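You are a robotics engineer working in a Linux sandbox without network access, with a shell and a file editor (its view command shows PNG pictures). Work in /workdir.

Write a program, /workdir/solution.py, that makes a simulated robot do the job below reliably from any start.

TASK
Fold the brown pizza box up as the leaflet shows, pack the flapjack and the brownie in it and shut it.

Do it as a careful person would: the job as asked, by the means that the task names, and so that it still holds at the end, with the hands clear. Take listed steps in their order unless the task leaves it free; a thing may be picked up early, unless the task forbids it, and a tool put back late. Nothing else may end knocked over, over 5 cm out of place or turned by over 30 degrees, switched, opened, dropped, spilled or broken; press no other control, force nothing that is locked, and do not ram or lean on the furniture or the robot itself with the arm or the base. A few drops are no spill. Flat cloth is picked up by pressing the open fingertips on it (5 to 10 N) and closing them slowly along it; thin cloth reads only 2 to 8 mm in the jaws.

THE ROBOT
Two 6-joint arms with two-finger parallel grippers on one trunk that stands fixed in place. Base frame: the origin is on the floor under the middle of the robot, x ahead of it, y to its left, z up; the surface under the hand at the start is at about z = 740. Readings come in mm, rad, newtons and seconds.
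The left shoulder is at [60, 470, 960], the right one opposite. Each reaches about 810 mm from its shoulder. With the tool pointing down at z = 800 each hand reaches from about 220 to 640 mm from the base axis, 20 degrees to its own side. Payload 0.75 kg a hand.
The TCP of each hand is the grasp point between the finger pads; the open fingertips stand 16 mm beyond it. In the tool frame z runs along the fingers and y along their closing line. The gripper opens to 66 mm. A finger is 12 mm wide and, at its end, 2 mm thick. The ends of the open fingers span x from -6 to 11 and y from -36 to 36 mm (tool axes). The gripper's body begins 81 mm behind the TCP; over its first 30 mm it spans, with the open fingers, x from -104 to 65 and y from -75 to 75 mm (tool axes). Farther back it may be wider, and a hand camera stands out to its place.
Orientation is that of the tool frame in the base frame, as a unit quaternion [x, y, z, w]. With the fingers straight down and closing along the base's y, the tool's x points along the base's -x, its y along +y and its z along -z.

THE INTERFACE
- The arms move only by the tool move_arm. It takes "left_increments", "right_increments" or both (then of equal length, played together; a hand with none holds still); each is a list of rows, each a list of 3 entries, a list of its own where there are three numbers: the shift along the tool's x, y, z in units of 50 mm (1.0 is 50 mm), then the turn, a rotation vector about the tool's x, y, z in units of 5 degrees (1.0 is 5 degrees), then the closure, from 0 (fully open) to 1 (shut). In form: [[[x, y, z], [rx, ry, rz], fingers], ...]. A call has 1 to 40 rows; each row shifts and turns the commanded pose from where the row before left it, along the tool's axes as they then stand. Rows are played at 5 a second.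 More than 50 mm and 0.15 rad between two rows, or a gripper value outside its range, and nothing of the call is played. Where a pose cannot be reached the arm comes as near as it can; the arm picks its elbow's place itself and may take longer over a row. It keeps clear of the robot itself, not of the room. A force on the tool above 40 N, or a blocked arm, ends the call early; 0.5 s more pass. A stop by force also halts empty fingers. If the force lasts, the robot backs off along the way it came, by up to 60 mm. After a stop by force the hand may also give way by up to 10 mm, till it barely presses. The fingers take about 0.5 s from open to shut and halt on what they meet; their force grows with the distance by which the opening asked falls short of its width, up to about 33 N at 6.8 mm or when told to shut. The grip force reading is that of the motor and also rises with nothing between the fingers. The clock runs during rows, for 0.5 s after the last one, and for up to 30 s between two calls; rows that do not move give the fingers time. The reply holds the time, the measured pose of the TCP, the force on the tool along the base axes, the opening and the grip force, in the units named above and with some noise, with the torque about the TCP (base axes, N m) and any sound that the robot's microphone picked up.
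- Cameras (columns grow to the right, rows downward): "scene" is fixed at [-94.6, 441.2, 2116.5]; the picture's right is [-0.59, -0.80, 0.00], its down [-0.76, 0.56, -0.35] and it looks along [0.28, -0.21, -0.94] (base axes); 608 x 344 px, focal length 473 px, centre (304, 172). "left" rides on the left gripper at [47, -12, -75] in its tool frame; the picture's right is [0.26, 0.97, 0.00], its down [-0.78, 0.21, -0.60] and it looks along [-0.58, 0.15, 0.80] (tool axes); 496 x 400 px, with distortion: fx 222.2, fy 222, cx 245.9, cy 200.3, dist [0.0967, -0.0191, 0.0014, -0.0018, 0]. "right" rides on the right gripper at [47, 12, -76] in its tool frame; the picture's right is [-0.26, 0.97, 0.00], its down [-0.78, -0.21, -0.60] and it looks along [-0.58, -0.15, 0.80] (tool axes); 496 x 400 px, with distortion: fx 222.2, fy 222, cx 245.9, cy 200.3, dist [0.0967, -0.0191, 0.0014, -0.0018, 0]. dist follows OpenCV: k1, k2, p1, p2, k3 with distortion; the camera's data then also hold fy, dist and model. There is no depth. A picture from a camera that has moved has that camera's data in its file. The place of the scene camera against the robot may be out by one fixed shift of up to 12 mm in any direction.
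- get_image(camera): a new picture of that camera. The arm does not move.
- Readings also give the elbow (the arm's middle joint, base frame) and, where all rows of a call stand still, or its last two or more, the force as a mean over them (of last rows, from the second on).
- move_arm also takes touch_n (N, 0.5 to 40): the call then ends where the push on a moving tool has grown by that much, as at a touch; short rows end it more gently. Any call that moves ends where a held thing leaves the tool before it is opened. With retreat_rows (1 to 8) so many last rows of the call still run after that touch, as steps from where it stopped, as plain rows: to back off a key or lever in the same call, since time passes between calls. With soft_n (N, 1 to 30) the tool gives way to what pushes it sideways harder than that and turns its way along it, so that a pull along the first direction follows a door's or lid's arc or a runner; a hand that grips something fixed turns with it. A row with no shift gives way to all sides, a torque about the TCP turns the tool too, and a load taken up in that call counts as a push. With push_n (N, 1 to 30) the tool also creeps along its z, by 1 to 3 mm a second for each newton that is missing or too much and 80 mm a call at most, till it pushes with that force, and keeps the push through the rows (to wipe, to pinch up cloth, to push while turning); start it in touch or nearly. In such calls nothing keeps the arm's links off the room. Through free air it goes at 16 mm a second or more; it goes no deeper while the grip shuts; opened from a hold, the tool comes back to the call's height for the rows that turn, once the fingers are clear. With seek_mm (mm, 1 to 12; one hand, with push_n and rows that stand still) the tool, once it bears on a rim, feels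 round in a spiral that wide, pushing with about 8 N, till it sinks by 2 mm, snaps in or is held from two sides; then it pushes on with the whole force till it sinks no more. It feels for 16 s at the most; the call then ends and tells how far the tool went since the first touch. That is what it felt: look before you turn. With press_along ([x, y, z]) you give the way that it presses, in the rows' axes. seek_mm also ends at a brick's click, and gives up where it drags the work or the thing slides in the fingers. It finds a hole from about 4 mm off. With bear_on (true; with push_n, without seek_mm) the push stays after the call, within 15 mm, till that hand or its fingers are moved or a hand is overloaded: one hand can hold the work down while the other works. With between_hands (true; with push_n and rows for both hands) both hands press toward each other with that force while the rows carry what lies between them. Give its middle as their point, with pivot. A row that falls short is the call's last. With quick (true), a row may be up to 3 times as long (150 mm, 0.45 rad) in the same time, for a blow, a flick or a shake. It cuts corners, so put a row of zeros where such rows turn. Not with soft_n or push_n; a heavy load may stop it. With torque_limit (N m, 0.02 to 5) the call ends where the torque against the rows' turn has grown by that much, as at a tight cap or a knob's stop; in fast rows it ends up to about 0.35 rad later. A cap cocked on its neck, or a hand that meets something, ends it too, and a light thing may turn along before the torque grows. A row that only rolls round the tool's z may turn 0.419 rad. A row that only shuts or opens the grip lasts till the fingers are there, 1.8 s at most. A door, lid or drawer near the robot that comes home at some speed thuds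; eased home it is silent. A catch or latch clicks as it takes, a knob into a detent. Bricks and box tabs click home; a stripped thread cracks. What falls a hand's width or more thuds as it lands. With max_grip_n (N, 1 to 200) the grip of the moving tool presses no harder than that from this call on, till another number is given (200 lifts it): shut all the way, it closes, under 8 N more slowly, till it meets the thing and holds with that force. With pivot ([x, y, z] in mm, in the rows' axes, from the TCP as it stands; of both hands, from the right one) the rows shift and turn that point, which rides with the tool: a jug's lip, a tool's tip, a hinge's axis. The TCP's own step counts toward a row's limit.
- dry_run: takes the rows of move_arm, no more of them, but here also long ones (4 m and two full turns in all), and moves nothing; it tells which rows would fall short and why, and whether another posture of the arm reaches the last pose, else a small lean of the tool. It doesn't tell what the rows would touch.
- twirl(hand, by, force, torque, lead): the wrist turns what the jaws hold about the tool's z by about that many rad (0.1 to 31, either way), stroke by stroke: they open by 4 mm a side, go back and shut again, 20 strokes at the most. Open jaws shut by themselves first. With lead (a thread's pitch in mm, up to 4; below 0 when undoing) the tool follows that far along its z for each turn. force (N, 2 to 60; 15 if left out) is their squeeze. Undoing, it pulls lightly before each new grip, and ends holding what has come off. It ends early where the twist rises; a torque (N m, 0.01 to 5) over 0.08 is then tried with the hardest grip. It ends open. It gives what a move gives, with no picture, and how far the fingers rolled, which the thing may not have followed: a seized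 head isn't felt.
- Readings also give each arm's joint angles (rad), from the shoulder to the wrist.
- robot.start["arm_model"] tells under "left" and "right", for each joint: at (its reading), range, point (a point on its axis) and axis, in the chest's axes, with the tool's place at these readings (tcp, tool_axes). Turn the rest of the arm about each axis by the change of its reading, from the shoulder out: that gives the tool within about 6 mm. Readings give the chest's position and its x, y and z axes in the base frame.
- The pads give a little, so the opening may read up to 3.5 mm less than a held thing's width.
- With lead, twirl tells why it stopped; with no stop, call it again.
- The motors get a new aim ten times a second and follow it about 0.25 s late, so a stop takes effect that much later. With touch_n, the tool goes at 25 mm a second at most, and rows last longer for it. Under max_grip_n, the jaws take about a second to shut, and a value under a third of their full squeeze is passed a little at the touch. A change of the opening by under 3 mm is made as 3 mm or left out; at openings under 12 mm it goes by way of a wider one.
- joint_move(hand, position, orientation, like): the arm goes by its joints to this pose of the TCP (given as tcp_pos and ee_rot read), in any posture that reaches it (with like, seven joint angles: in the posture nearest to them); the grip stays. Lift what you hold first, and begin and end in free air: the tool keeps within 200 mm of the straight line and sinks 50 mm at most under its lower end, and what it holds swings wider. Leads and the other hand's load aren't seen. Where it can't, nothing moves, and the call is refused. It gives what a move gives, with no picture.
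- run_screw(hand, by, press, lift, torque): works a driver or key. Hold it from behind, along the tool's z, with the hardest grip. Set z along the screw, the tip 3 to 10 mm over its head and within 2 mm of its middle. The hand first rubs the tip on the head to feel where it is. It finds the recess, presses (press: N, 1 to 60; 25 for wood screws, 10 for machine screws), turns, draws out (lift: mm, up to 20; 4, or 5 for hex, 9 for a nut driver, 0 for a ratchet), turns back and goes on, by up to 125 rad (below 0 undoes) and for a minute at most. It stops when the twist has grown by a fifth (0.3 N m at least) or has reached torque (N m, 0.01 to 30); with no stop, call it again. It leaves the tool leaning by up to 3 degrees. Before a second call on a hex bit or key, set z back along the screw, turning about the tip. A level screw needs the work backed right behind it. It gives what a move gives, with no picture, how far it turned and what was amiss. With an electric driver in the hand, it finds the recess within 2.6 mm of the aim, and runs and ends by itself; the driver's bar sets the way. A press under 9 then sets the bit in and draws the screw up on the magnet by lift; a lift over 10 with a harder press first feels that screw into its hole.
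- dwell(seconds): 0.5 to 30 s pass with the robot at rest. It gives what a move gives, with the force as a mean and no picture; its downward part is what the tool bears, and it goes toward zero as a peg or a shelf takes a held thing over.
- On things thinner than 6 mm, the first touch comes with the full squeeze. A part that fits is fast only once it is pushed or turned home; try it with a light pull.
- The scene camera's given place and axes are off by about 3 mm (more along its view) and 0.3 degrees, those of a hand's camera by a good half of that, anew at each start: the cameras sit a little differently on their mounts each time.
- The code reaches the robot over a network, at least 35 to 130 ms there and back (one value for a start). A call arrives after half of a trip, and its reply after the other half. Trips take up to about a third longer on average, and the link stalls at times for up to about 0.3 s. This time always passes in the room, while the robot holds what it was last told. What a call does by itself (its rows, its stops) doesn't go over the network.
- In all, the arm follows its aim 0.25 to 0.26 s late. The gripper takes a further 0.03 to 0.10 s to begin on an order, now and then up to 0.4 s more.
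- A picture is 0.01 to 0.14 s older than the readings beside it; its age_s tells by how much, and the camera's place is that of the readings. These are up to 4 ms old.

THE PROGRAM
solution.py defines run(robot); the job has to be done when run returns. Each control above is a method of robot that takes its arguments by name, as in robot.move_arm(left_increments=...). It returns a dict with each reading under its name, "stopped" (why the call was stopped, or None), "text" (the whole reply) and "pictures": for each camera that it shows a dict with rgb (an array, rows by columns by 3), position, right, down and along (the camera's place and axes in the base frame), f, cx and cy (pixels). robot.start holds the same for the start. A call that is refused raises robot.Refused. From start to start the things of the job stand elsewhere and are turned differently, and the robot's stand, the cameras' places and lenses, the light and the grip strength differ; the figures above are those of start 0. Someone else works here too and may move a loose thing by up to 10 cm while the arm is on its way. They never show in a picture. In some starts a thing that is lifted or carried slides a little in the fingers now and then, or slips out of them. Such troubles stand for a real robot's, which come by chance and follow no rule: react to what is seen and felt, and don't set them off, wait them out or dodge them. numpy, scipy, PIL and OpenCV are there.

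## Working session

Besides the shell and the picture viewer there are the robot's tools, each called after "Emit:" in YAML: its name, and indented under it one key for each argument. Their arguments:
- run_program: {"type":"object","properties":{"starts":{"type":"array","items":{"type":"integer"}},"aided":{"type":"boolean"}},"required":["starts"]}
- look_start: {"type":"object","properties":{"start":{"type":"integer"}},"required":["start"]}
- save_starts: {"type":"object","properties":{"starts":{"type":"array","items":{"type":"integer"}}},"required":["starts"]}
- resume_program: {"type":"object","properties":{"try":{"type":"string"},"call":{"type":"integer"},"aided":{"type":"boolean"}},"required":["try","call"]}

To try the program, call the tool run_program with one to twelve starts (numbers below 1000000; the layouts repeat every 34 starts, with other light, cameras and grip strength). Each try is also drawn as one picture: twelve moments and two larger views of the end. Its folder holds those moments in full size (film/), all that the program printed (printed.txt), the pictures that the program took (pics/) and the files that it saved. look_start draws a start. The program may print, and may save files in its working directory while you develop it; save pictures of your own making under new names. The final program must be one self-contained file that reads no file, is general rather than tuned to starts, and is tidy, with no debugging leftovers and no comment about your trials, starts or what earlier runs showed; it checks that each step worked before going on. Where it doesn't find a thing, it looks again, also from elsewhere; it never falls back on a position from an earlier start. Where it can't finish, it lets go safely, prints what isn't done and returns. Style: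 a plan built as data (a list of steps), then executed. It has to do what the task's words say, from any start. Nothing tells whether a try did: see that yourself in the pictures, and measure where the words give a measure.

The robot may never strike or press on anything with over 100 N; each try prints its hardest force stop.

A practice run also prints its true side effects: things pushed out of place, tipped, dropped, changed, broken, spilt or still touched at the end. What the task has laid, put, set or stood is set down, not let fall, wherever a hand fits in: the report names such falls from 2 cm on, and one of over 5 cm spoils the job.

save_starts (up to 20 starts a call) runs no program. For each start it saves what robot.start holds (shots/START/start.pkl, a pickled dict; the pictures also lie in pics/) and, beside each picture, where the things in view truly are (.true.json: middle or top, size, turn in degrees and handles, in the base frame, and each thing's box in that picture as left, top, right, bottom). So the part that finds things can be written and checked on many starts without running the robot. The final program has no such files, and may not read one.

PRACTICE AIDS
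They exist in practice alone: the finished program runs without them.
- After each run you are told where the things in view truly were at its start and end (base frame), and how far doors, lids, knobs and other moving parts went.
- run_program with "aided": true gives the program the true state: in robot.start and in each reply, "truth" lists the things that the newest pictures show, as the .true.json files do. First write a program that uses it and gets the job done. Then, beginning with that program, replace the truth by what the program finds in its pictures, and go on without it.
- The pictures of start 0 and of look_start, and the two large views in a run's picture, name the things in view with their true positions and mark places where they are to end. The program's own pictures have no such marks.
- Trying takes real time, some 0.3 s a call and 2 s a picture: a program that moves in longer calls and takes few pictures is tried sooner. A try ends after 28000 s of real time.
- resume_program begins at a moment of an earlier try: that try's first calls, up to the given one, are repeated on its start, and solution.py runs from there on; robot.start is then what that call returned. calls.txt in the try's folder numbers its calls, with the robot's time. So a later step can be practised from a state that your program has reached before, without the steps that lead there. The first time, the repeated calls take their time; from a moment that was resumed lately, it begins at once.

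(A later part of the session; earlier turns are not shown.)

View /tmp/a.png

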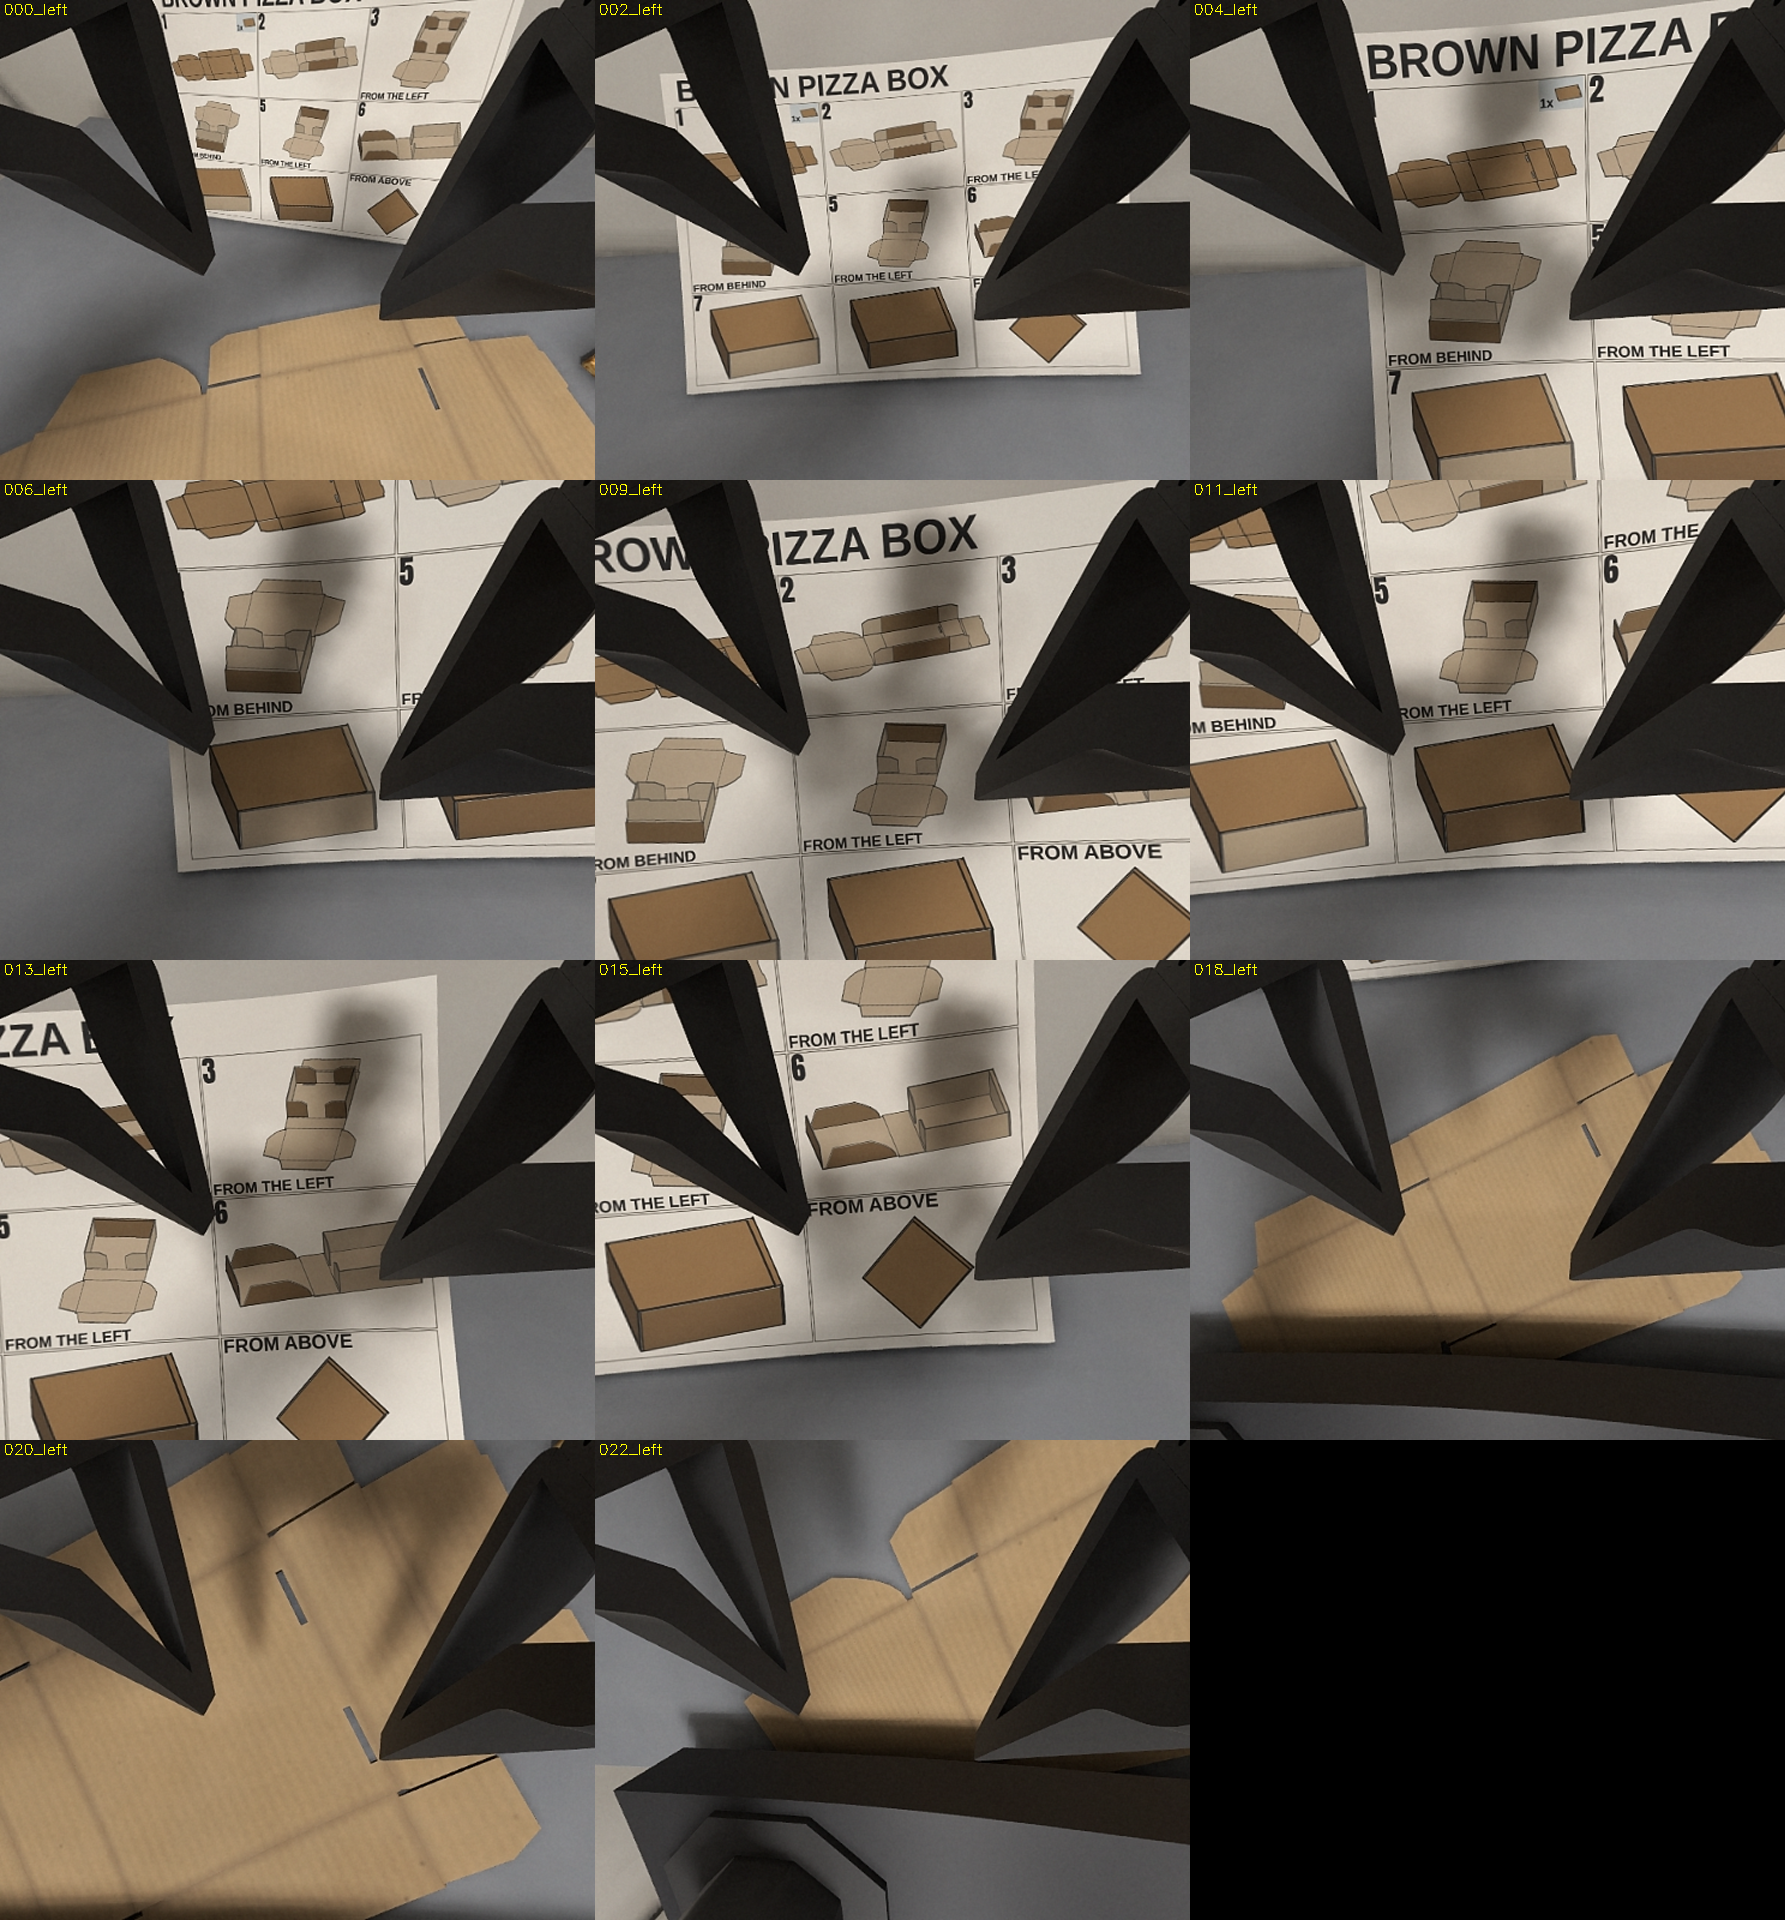

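```bash
cd /workdir; python3 - <<'E'
import cv2,numpy as np
def c(f,x0,y0,x1,y1):
    im=cv2.imread(f'runs/003_start0/pics/{f}_left.png')[::-1,::-1]
    return cv2.resize(im[y0:y1,x0:x1],(600,450),interpolation=cv2.INTER_CUBIC)
a=[c('004',160,70,340,205),c('009',160,60,340,195),c('013',195,60,355,180),c('006',160,70,320,190),c('011',190,70,350,190),c('015',165,60,365,210),c('006',165,190,335,317),c('011',175,190,345,317),c('015',195,200,355,320)]
cv2.imwrite('/tmp/a.png',np.vstack([np.hstack(a[i*3:i*3+3]) for i in range(3)]))
E
```

```text
(no output)
```

View /tmp/a.png

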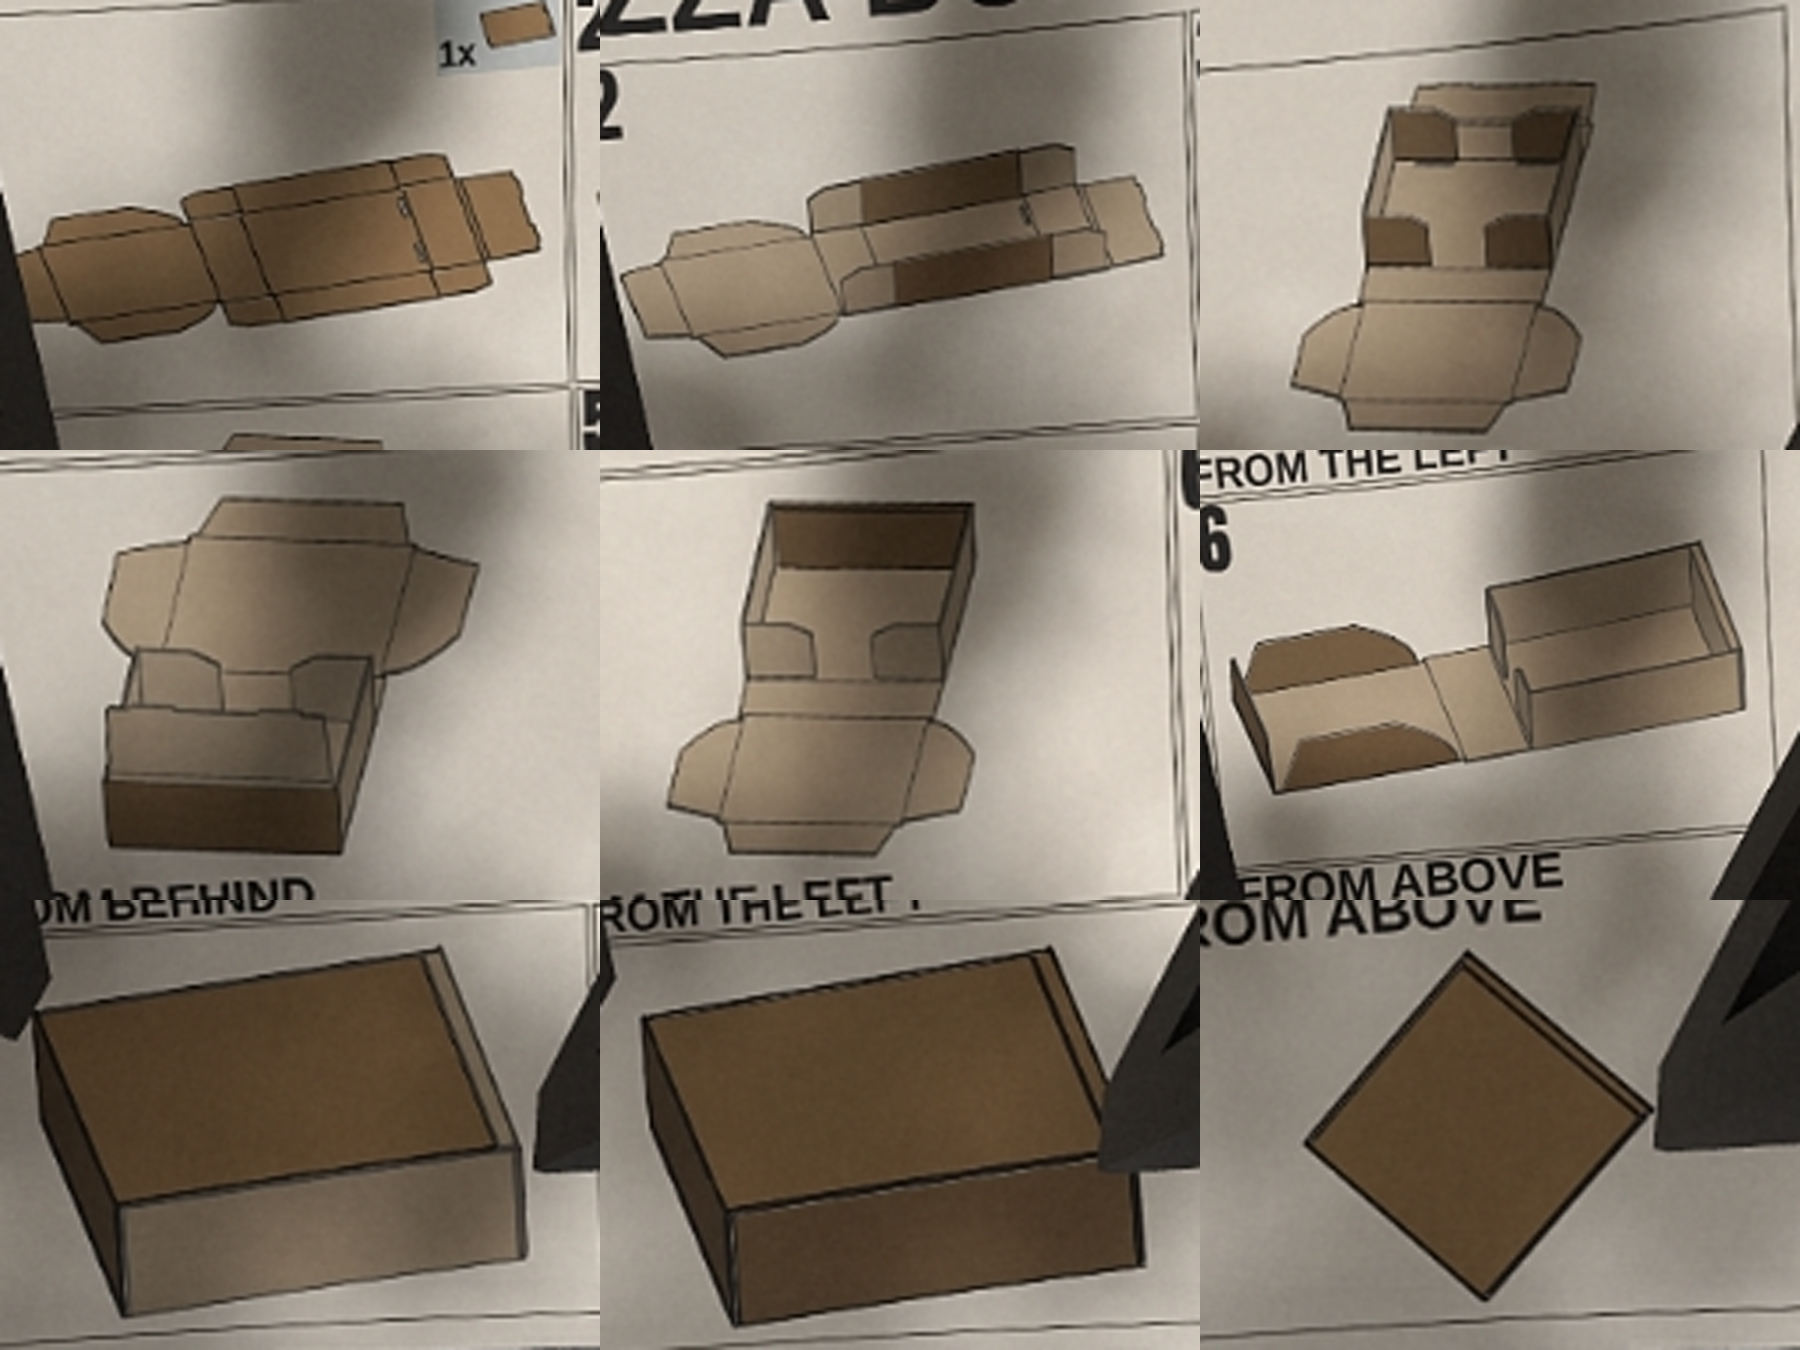

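View /workdir/runs/003_start0/film.png

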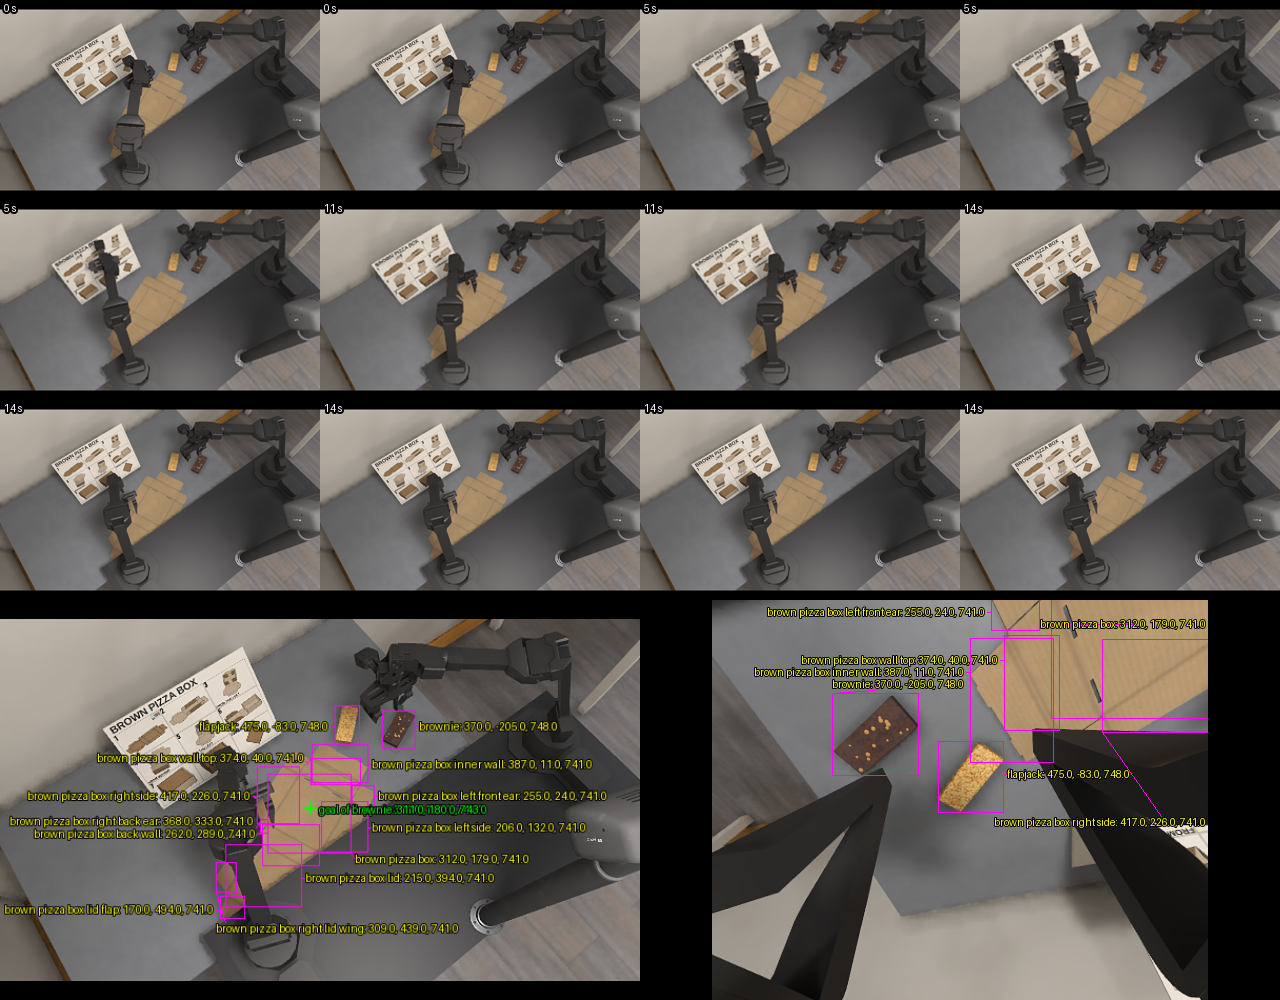

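```bash
cd /workdir; cat > dev/util.py <<'E'
import json,glob,pickle,numpy as np,cv2
def truth(i):
    T={}
    for f in glob.glob(f'/workdir/shots/{i}/pics/*.true.json'):
        for t in json.load(open(f))['things']: T[t['name']]=t
    return T
def start(i): return pickle.load(open(f'/workdir/shots/{i}/start.pkl','rb'))
def loadpic(f):
    p=json.load(open(f[:-4]+'.json')); p={k:(np.array(v) if isinstance(v,list) else v) for k,v in p.items()}
    p['rgb']=cv2.imread(f)[:,:,::-1].copy(); return p
def proj(p,X):
    d=np.asarray(X,float)-p['position']
    x=d@p['right'];y=d@p['down'];z=d@p['along']
    x=x/z;y=y/z
    if 'dist' in p:
        k1,k2,p1,p2,k3=p['dist'];r2=x*x+y*y;q=1+k1*r2+k2*r2*r2
        x,y=x*q+2*p1*x*y+p2*(r2+2*x*x),y*q+p1*(r2+2*y*y)+2*p2*x*y
    return np.stack([x*p['f']+p['cx'],y*p.get('fy',p['f'])+p['cy']],-1)
def boxpose(i):
    T=truth(i);b=T['brown pizza box'];return np.array(b['centre'][:2]),np.radians(b['yaw'])
E
cat > /tmp/t.py <<'E'
import sys;sys.path.insert(0,'dev')
from util import *
def rect(p,c,a,s=1.5):
    u,v=np.meshgrid(np.arange(-180,180,1/s),np.arange(400,-240,-1/s))
    X=np.stack([c[0]+u*np.cos(a)-v*np.sin(a),c[1]+u*np.sin(a)+v*np.cos(a),u*0+743],-1)
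    m=proj(p,X).astype(np.float32)
    return cv2.remap(p['rgb'],m[...,0],m[...,1],cv2.INTER_CUBIC)
ims=[rect(start(i)['pictures']['scene'],*boxpose(i)) for i in (3,24,14)]
ims+=[rect(loadpic(f'runs/003_start0/pics/{k}_left.png'),*boxpose(0)) for k in ('018','020','022')]
cv2.imwrite('/tmp/a.png',np.vstack([np.hstack(ims[:3]),np.hstack(ims[3:])])[:,:,::-1])
for i in range(0,34,3):
    s=start(i)
    for c in('left','right'):
        p=s['pictures'][c]; print(i,c,p['f'],p['fy'],p['cx'],p['cy'],p['dist'],p['rgb'].shape)
E
python3 /tmp/t.py
```

```text
0 left 222.2 222.0 245.9 200.3 [ 0.0967 -0.0191  0.0014 -0.0018  0.    ] (400, 496, 3)
0 right 222.2 222.0 245.9 200.3 [ 0.0967 -0.0191  0.0014 -0.0018  0.    ] (400, 496, 3)
3 left 222.2 222.0 245.9 200.3 [ 0.0967 -0.0191  0.0014 -0.0018  0.    ] (400, 496, 3)
3 right 222.2 222.0 245.9 200.3 [ 0.0967 -0.0191  0.0014 -0.0018  0.    ] (400, 496, 3)
6 left 222.2 222.0 245.9 200.3 [ 0.0967 -0.0191  0.0014 -0.0018  0.    ] (400, 496, 3)
6 right 222.2 222.0 245.9 200.3 [ 0.0967 -0.0191  0.0014 -0.0018  0.    ] (400, 496, 3)
9 left 222.2 222.0 245.9 200.3 [ 0.0967 -0.0191  0.0014 -0.0018  0.    ] (400, 496, 3)
9 right 222.2 222.0 245.9 200.3 [ 0.0967 -0.0191  0.0014 -0.0018  0.    ] (400, 496, 3)
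12 left 222.2 222.0 245.9 200.3 [ 0.0967 -0.0191  0.0014 -0.0018  0.    ] (400, 496, 3)
12 right 222.2 222.0 245.9 200.3 [ 0.0967 -0.0191  0.0014 -0.0018  0.    ] (400, 496, 3)
15 left 222.2 222.0 245.9 200.3 [ 0.0967 -0.0191  0.0014 -0.0018  0.    ] (400, 496, 3)
15 right 222.2 222.0 245.9 200.3 [ 0.0967 -0.0191  0.0014 -0.0018  0.    ] (400, 496, 3)
18 left 222.2 222.0 245.9 200.3 [ 0.0967 -0.0191  0.0014 -0.0018  0.    ] (400, 496, 3)
18 right 222.2 222.0 245.9 200.3 [ 0.0967 -0.0191  0.0014 -0.0018  0.    ] (400, 496, 3)
21 left 222.2 222.0 245.9 200.3 [ 0.0967 -0.0191  0.0014 -0.0018  0.    ] (400, 496, 3)
21 right 222.2 222.0 245.9 200.3 [ 0.0967 -0.0191  0.0014 -0.0018  0.    ] (400, 496, 3)
24 left 222.2 222.0 245.9 200.3 [ 0.0967 -0.0191  0.0014 -0.0018  0.    ] (400, 496, 3)
24 right 222.2 222.0 245.9 200.3 [ 0.0967 -0.0191  0.0014 -0.0018  0.    ] (400, 496, 3)
27 left 222.2 222.0 245.9 200.3 [ 0.0967 -0.0191  0.0014 -0.0018  0.    ] (400, 496, 3)
27 right 222.2 222.0 245.9 200.3 [ 0.0967 -0.0191  0.0014 -0.0018  0.    ] (400, 496, 3)
30 left 222.2 222.0 245.9 200.3 [ 0.0967 -0.0191  0.0014 -0.0018  0.    ] (400, 496, 3)
30 right 222.2 222.0 245.9 200.3 [ 0.0967 -0.0191  0.0014 -0.0018  0.    ] (400, 496, 3)
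33 left 222.2 222.0 245.9 200.3 [ 0.0967 -0.0191  0.0014 -0.0018  0.    ] (400, 496, 3)
33 right 222.2 222.0 245.9 200.3 [ 0.0967 -0.0191  0.0014 -0.0018  0.    ] (400, 496, 3)
```

View /tmp/a.png

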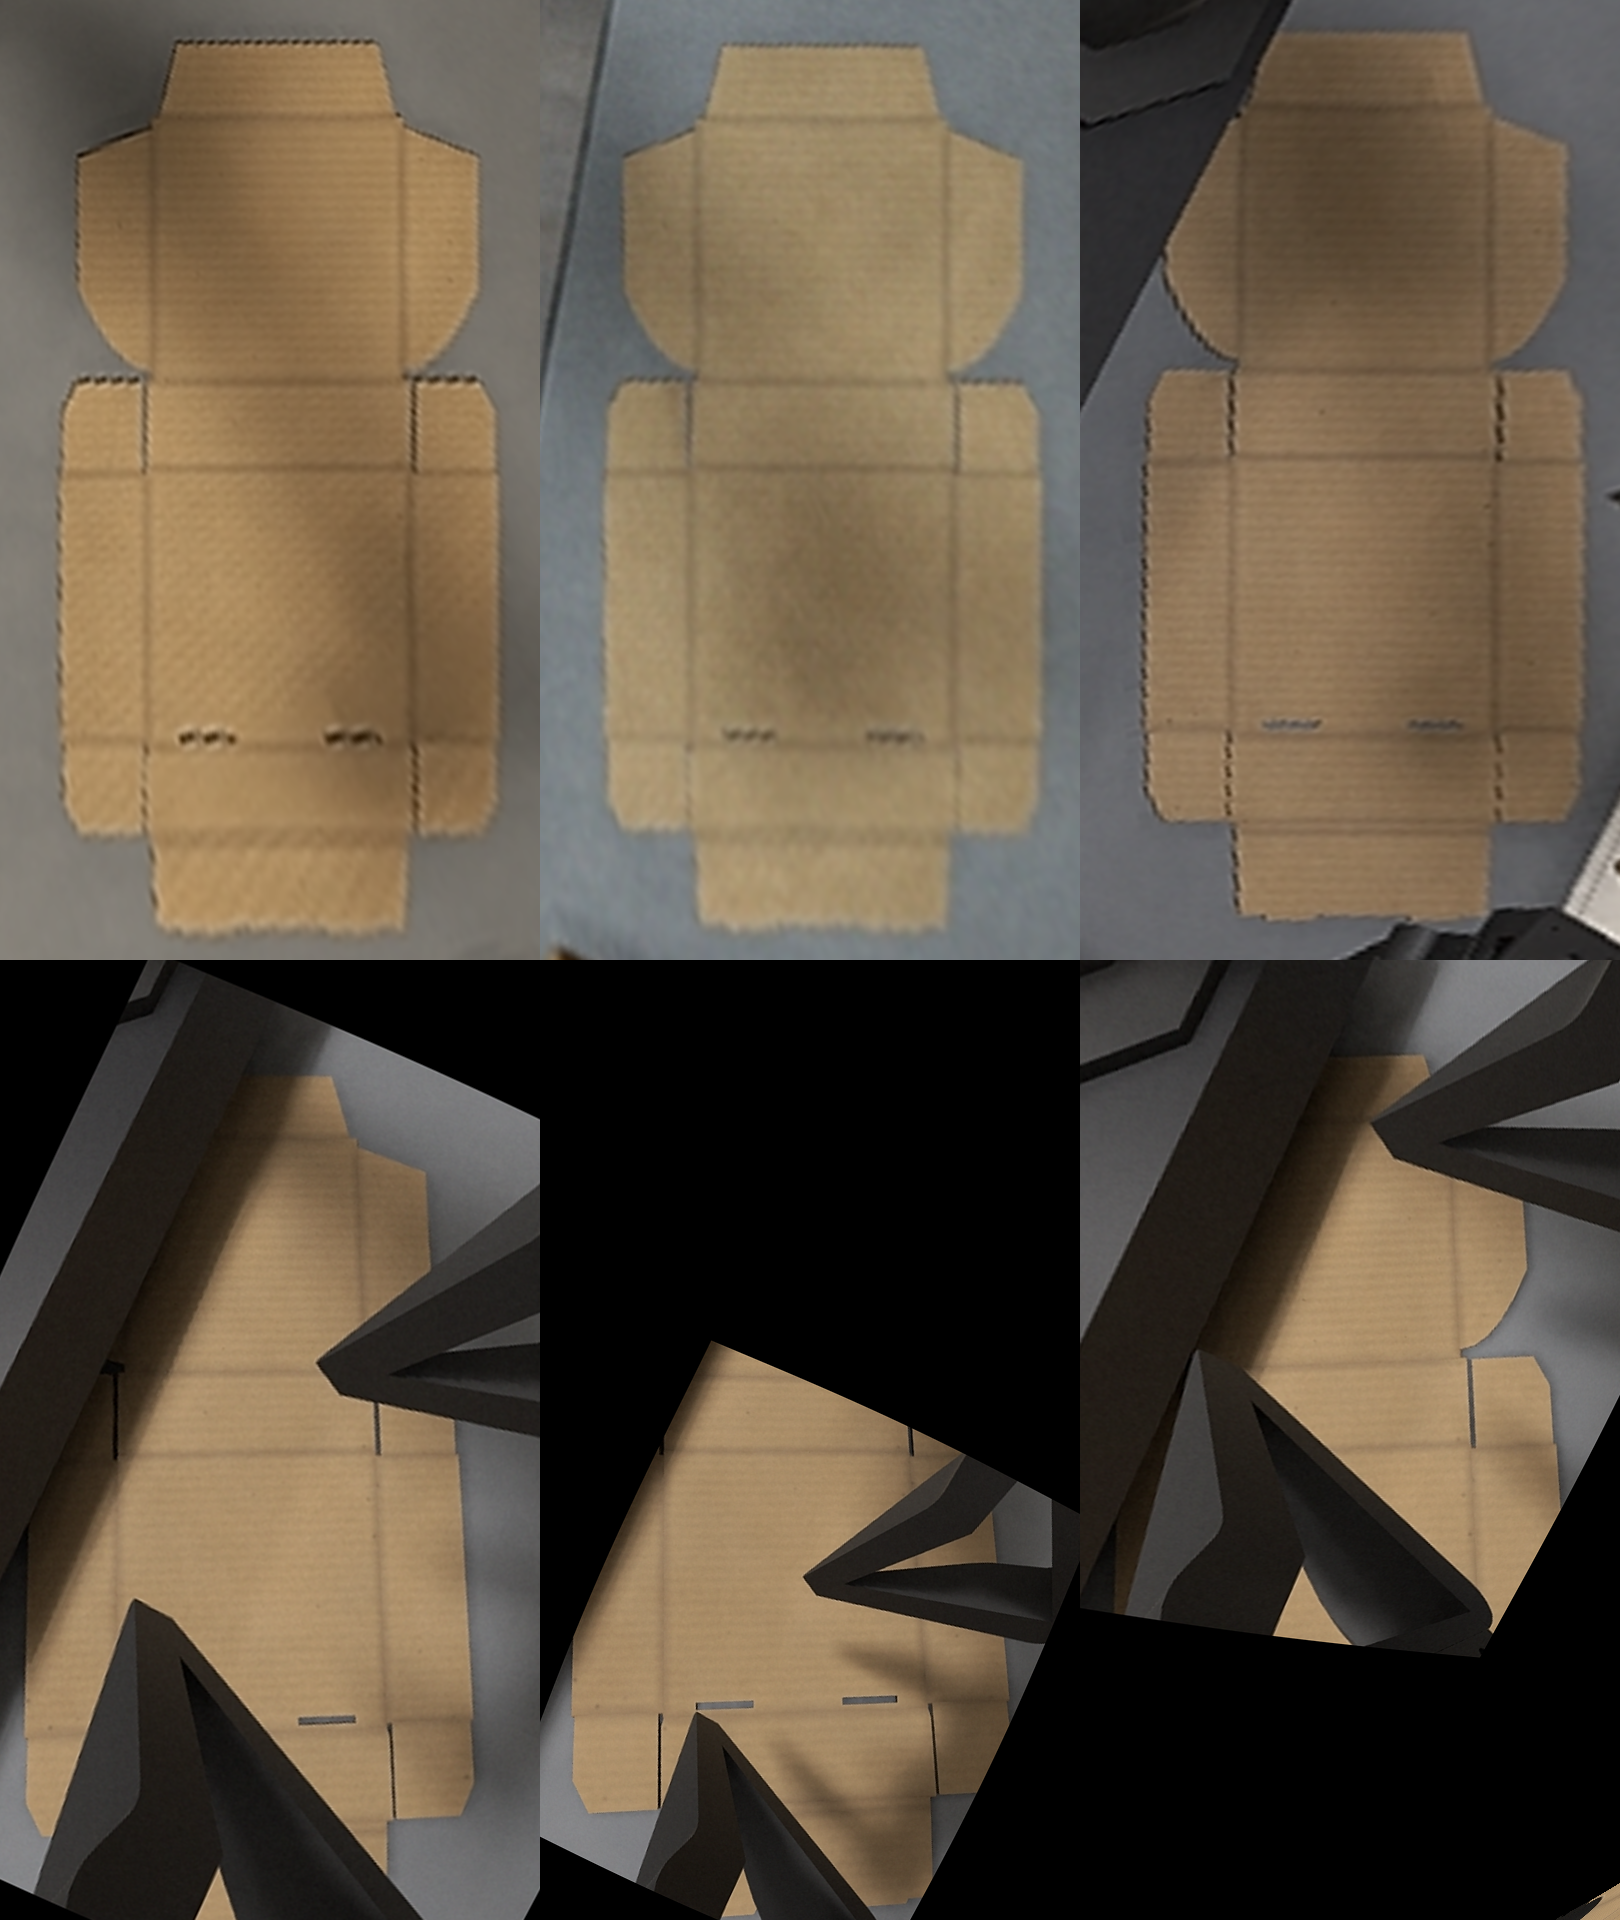

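```bash
cd /workdir; cat > dev/base.py <<'E'
import numpy as np, pickle, cv2, time
from scipy.spatial.transform import Rotation as Rot
np.set_printoptions(precision=2,suppress=True,linewidth=200)
def rows_between(P0,P1,n,g):
    p,R=P0; rv=Rot.from_matrix(R.T@P1[1]).as_rotvec()/n; dp=(P1[0]-p)/n; out=[]
    for i in range(n):
        out.append([(R.T@dp/50).tolist(),(np.degrees(rv)/5).tolist(),g]); R=R@Rot.from_rotvec(rv).as_matrix()
    return out
def pose(r,h): return np.array(r[h+'_tcp_pos']),Rot.from_quat(r[h+'_ee_rot']).as_matrix()
E
cat dev/base.py > solution.py; cat >> solution.py <<'E'
def run(robot):
    r=robot.start
    def show(tag,r,h='left'):
        print(tag,r['time_s'],r[h+'_tcp_pos'],r[h+'_ee_rot'],r[h+'_wrist_force'],r[h+'_grip_width'],r['stopped'],list(r.get('pictures',{}).keys()))
    print([ (t['name'],t.get('now')) for t in r['truth']][:3], type(r['truth']))
    z=[[0,0,0],[0,0,0],0]
    for i in range(3):
        r=robot.move_arm(left_increments=[z]); show('zero',r)
    print(r['text']); print(r.keys())
    for i in range(8):
        r=robot.move_arm(left_increments=[[[0,0,0.04],[0,0,0],0]]); show('down2',r)
    for i in range(8):
        r=robot.move_arm(left_increments=[[[0,0,-0.04],[0,0,0],0]]); show('up2',r)
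    for i in range(5):
        r=robot.move_arm(left_increments=[[[0,0.04,0],[0,0,0],0]]); show('y2',r)
    for i in range(5):
        r=robot.move_arm(left_increments=[[[0,-0.04,0],[0,0,0],0]]); show('-y2',r)
    for i in range(5):
        r=robot.move_arm(left_increments=[[[0.04,0,0],[0,0,0],0]]); show('x2',r)
    for i in range(5):
        r=robot.move_arm(left_increments=[[[-0.04,0,0],[0,0,0],0]]); show('-x2',r)
    r=robot.dry_run(left_increments=[[[-8,0,0],[0,0,0],0]]); print(r)
    r=robot.move_arm(left_increments=[[[0,0,0.7],[0,0,0],1]]*5); show('dn175',r)
    r=robot.move_arm(left_increments=[[[0,0,0.1],[0,0,0],1]]*20,touch_n=4); show('touch',r); print(r['text'])
    for i in range(2):
        r=robot.move_arm(left_increments=[[[0,0,0],[0,0,0],1]]*2); show('zero',r)
    for i in range(8):
        r=robot.move_arm(left_increments=[[[0,0,0.04],[0,0,0],1]]+[[[0,0,0],[0,0,0],1]]*2); show('down2',r)
    for i in range(14):
        r=robot.move_arm(left_increments=[[[0,0,-0.04],[0,0,0],1]]+[[[0,0,0],[0,0,0],1]]*2); show('up2',r)
    r=robot.move_arm(left_increments=[[[0,0,0],[0,0,0],1]]*10,push_n=10,bear_on=True); show('push',r); print(r['text'])
    r=robot.dwell(seconds=1); show('dwell',r)
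    r=robot.move_arm(left_increments=[[[-0.1,0,0],[0,0,0],1]]*10,push_n=10); show('drag',r); print(r['text'])
    r=robot.get_image(camera='scene'); print(r['truth'][0])
E
```

```text
(no output)
```

Emit:
run_program:
  starts: [12]
  aided: true

```text
start 12: the program ran to its end; ended at 68 s after 70 calls; force stops 0; side effects: bake box is still touched; picture: runs/004_start12/film.png
truly, at the start (base frame, mm): brown pizza box middle [330.0, 9.0, 741.0], turned 0.0 degrees; flapjack middle [257.0, -355.0, 748.0], turned -143.0 degrees; brown pizza box inside top [330.0, 11.0, 743.0], turned 0.0 degrees; brownie middle [443.0, -264.0, 748.0], turned -76.0 degrees; brown pizza box back wall middle [329.0, 129.0, 741.0], turned to -0.0 degrees (shut 90.0, open 0.0); brown pizza box right side middle [445.0, 10.0, 741.0], turned to -0.0 degrees (shut 90.0, open 0.0); brown pizza box right back ear middle [444.0, 127.0, 741.0], turned to 0.0 degrees (shut 90.0, open 0.0); brown pizza box left side middle [214.0, 9.0, 741.0], turned to 0.0 degrees (shut 90.0, open 0.0); brown pizza box left back ear middle [214.0, 126.0, 741.0], turned to 0.0 degrees (shut 90.0, open 0.0); brown pizza box front wall middle [330.0, -111.0, 741.0], turned to -0.0 degrees (shut 90.0, open 0.0); brown pizza box lid middle [329.0, 244.0, 741.0], turned to 0.0 degrees (shut 90.0, open 0.0); brown pizza box right front ear middle [445.0, -108.0, 741.0], turned to -0.0 degrees (shut 90.0, open 0.0); brown pizza box wall top middle [330.0, -143.0, 741.0], turned to -0.0 degrees (shut 90.0, open 0.0); brown pizza box right lid wing middle [433.0, 248.0, 741.0], turned to 0.0 degrees (shut 90.0, open 0.0); brown pizza box left front ear middle [215.0, -109.0, 741.0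], turned to -0.0 degrees (shut 90.0, open 0.0); brown pizza box left lid wing middle [224.0, 248.0, 741.0], turned to 0.0 degrees (shut 90.0, open 0.0)
truly, at the end (base frame, mm): brown pizza box middle [363.0, -5.0, 741.0], turned 0.0 degrees; flapjack middle [257.0, -355.0, 748.0], turned -143.0 degrees; brown pizza box inside top [363.0, -3.0, 743.0], turned 0.0 degrees; brownie middle [443.0, -264.0, 748.0], turned -76.0 degrees; brown pizza box back wall middle [362.0, 115.0, 741.0], turned to 0.0 degrees (shut 90.0, open 0.0); brown pizza box right side middle [478.0, -4.0, 742.0], turned to 0.0 degrees (shut 90.0, open 0.0); brown pizza box right back ear middle [477.0, 114.0, 742.0], turned to 0.0 degrees (shut 90.0, open 0.0); brown pizza box left side middle [248.0, -6.0, 742.0], turned to 0.0 degrees (shut 90.0, open 0.0); brown pizza box left back ear middle [247.0, 112.0, 742.0], turned to 0.0 degrees (shut 90.0, open 0.0); brown pizza box front wall middle [364.0, -125.0, 742.0], turned to 0.0 degrees (shut 90.0, open 0.0); brown pizza box right front ear middle [479.0, -122.0, 742.0], turned to 0.0 degrees (shut 90.0, open 0.0); brown pizza box lid middle [361.0, 230.0, 742.0], turned to -0.0 degrees (shut 90.0, open 0.0); brown pizza box wall top middle [364.0, -157.0, 742.0], turned to 0.0 degrees (shut 90.0, open 0.0); brown pizza box right lid wing middle [466.0, 235.0, 742.0], turned to 0.0 degrees (shut 90.0, open 0.0); brown pizza box left front ear middle [249.0, -123.0, 742.0], turned to 0.0 degrees (shut 90.0, open 0.0); brown pizza box left lid wing middle [257.0, 233.0, 742.0], turned to 0.0 degrees (shut 90.0, open 0.0)
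truly, parts that move: brown pizza box back wall turns from 90 (shut) to 0 (open) degrees: -0 at the start, -0 to -0 on the way, 0 at the end; brown pizza box right side turns from 90 (shut) to 0 (open) degrees: -0 at the start, -0 to -0 on the way, 0 at the end; brown pizza box right back ear turns from 90 (shut) to 0 (open) degrees: 0 at the start, 0 to 0 on the way, 0 at the end; brown pizza box left side turns from 90 (shut) to 0 (open) degrees: 0 at the start, 0 to 0 on the way, 0 at the end; brown pizza box left back ear turns from 90 (shut) to 0 (open) degrees: 0 at the start, 0 to 0 on the way, 0 at the end; brown pizza box front wall turns from 90 (shut) to 0 (open) degrees: -0 at the start, -0 to -0 on the way, 0 at the end; brown pizza box lid turns from 90 (shut) to 0 (open) degrees: 0 at the start, 0 to 0 on the way, -0 at the end; brown pizza box right front ear turns from 90 (shut) to 0 (open) degrees: -0 at the start, -0 to -0 on the way, 0 at the end
0.004, 1.0, 0.005, -0.002] [1.5, -1.5, -1.0] 0.0 None []
up2 58.2 [347.9, 47.3, 757.8] [0.003, 1.0, 0.007, -0.002] [1.0, -1.2, -1.6] 0.0 None []
up2 59.4 [347.1, 48.6, 757.7] [0.003, 1.0, 0.01, -0.004] [0.3, -1.3, -0.3] 0.0 None []
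up2 60.6 [346.7, 49.1, 758.0] [0.003, 1.0, 0.011, -0.005] [1.4, -0.1, -1.8] 0.0 None []
up2 61.7 [347.0, 48.4, 759.9] [0.004, 1.0, 0.01, -0.004] [1.5, -2.5, -1.0] 0.0 None []
push 64.3 [349.9, 44.2, 757.2] [0.003, 1.0, -0.001, 0.003] [-2.5, 4.2, 11.5] 0.0 None []
time_s: 64.3
left_tcp_pos: [349.9, 44.2, 757.2]
left_ee_rot: [0.003, 1.0, -0.001, 0.003]
left_wrist_force: [-2.5, 4.2, 11.5]
left_mean force: [-1.53, 2.48, 7.22]
left_still pressing with: 10
left_wrist_torque: [0.09, 0.04, 0.03]
left_grip_width: 0.0
left_grasp_force: 25.4
left_joint angles: [0.974, 0.831, 0.0, 1.311, -0.003, 0.997, 0.969]
left_elbow: [207.0, 254.0, 1119.2]
right_tcp_pos: [312.9, -320.3, 1048.5]
right_ee_rot: [-0.001, 1.0, -0.004, -0.008]
right_wrist_force: [0.5, 0.4, 0.7]
right_mean force: [-0.08, -0.18, 0.1]
right_wrist_torque: [-0.03, 0.01, 0.02]
right_grip_width: 66.0
right_grasp_force: 0.0
right_joint angles: [0.534, -0.202, 0.0, 1.833, 0.0, 1.531, 0.532]
right_elbow: [58.0, -471.0, 1265.9]
left joints allow a turn about the tool's z of: [4.014, -2.094]
chest position: [-0.2, 0.2, 959.9]
chest axes: [[1.0, 0.0, 0.0002], [0.0, 1.0, -0.0001], [-0.0002, 0.0001, 1.0]]
dwell 65.8 [349.9, 44.2, 757.2] [0.003, 1.0, -0.001, 0.003] [-2.6, 3.1, 10.1] 0.0 None []
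drag 68.4 [386.4, 33.2, 757.2] [0.013, 1.0, -0.004, 0.001] [-5.6, 3.1, 10.2] 0.0 None []
time_s: 68.4
left_tcp_pos: [386.4, 33.2, 757.2]
left_ee_rot: [0.013, 1.0, -0.004, 0.001]
left_wrist_force: [-5.6, 3.1, 10.2]
left_wrist_torque: [0.0, 0.11, 0.01]
left_grip_width: 0.0
left_grasp_force: 24.9
left_joint angles: [0.929, 0.929, 0.0, 1.108, 0.005, 1.096, 0.899]
left_elbow: [224.9, 249.0, 1091.9]
right_tcp_pos: [312.9, -320.3, 1048.6]
right_ee_rot: [-0.001, 1.0, -0.004, -0.008]
right_wrist_force: [0.5, 0.0, -0.2]
right_wrist_torque: [0.0, -0.02, -0.05]
right_grip_width: 66.0
right_grasp_force: 0.1
right_joint angles: [0.534, -0.202, 0.0, 1.833, 0.0, 1.531, 0.532]
right_elbow: [58.0, -471.0, 1265.9]
left joints allow a turn about the tool's z of: [3.84, -2.094]
chest position: [-0.2, 0.1, 959.9]
chest axes: [[1.0, 0.0, 0.0002], [0.0, 1.0, 0.0], [-0.0002, 0.0, 1.0]]
{'name': 'brown pizza box', 'centre': [363.0, -5.0, 741.0], 'size': [173.0, 183.0, 3.0], 'yaw': 0.0, 'tilt': 0, 'foot_top_z': [740.0, 743.0]}
```

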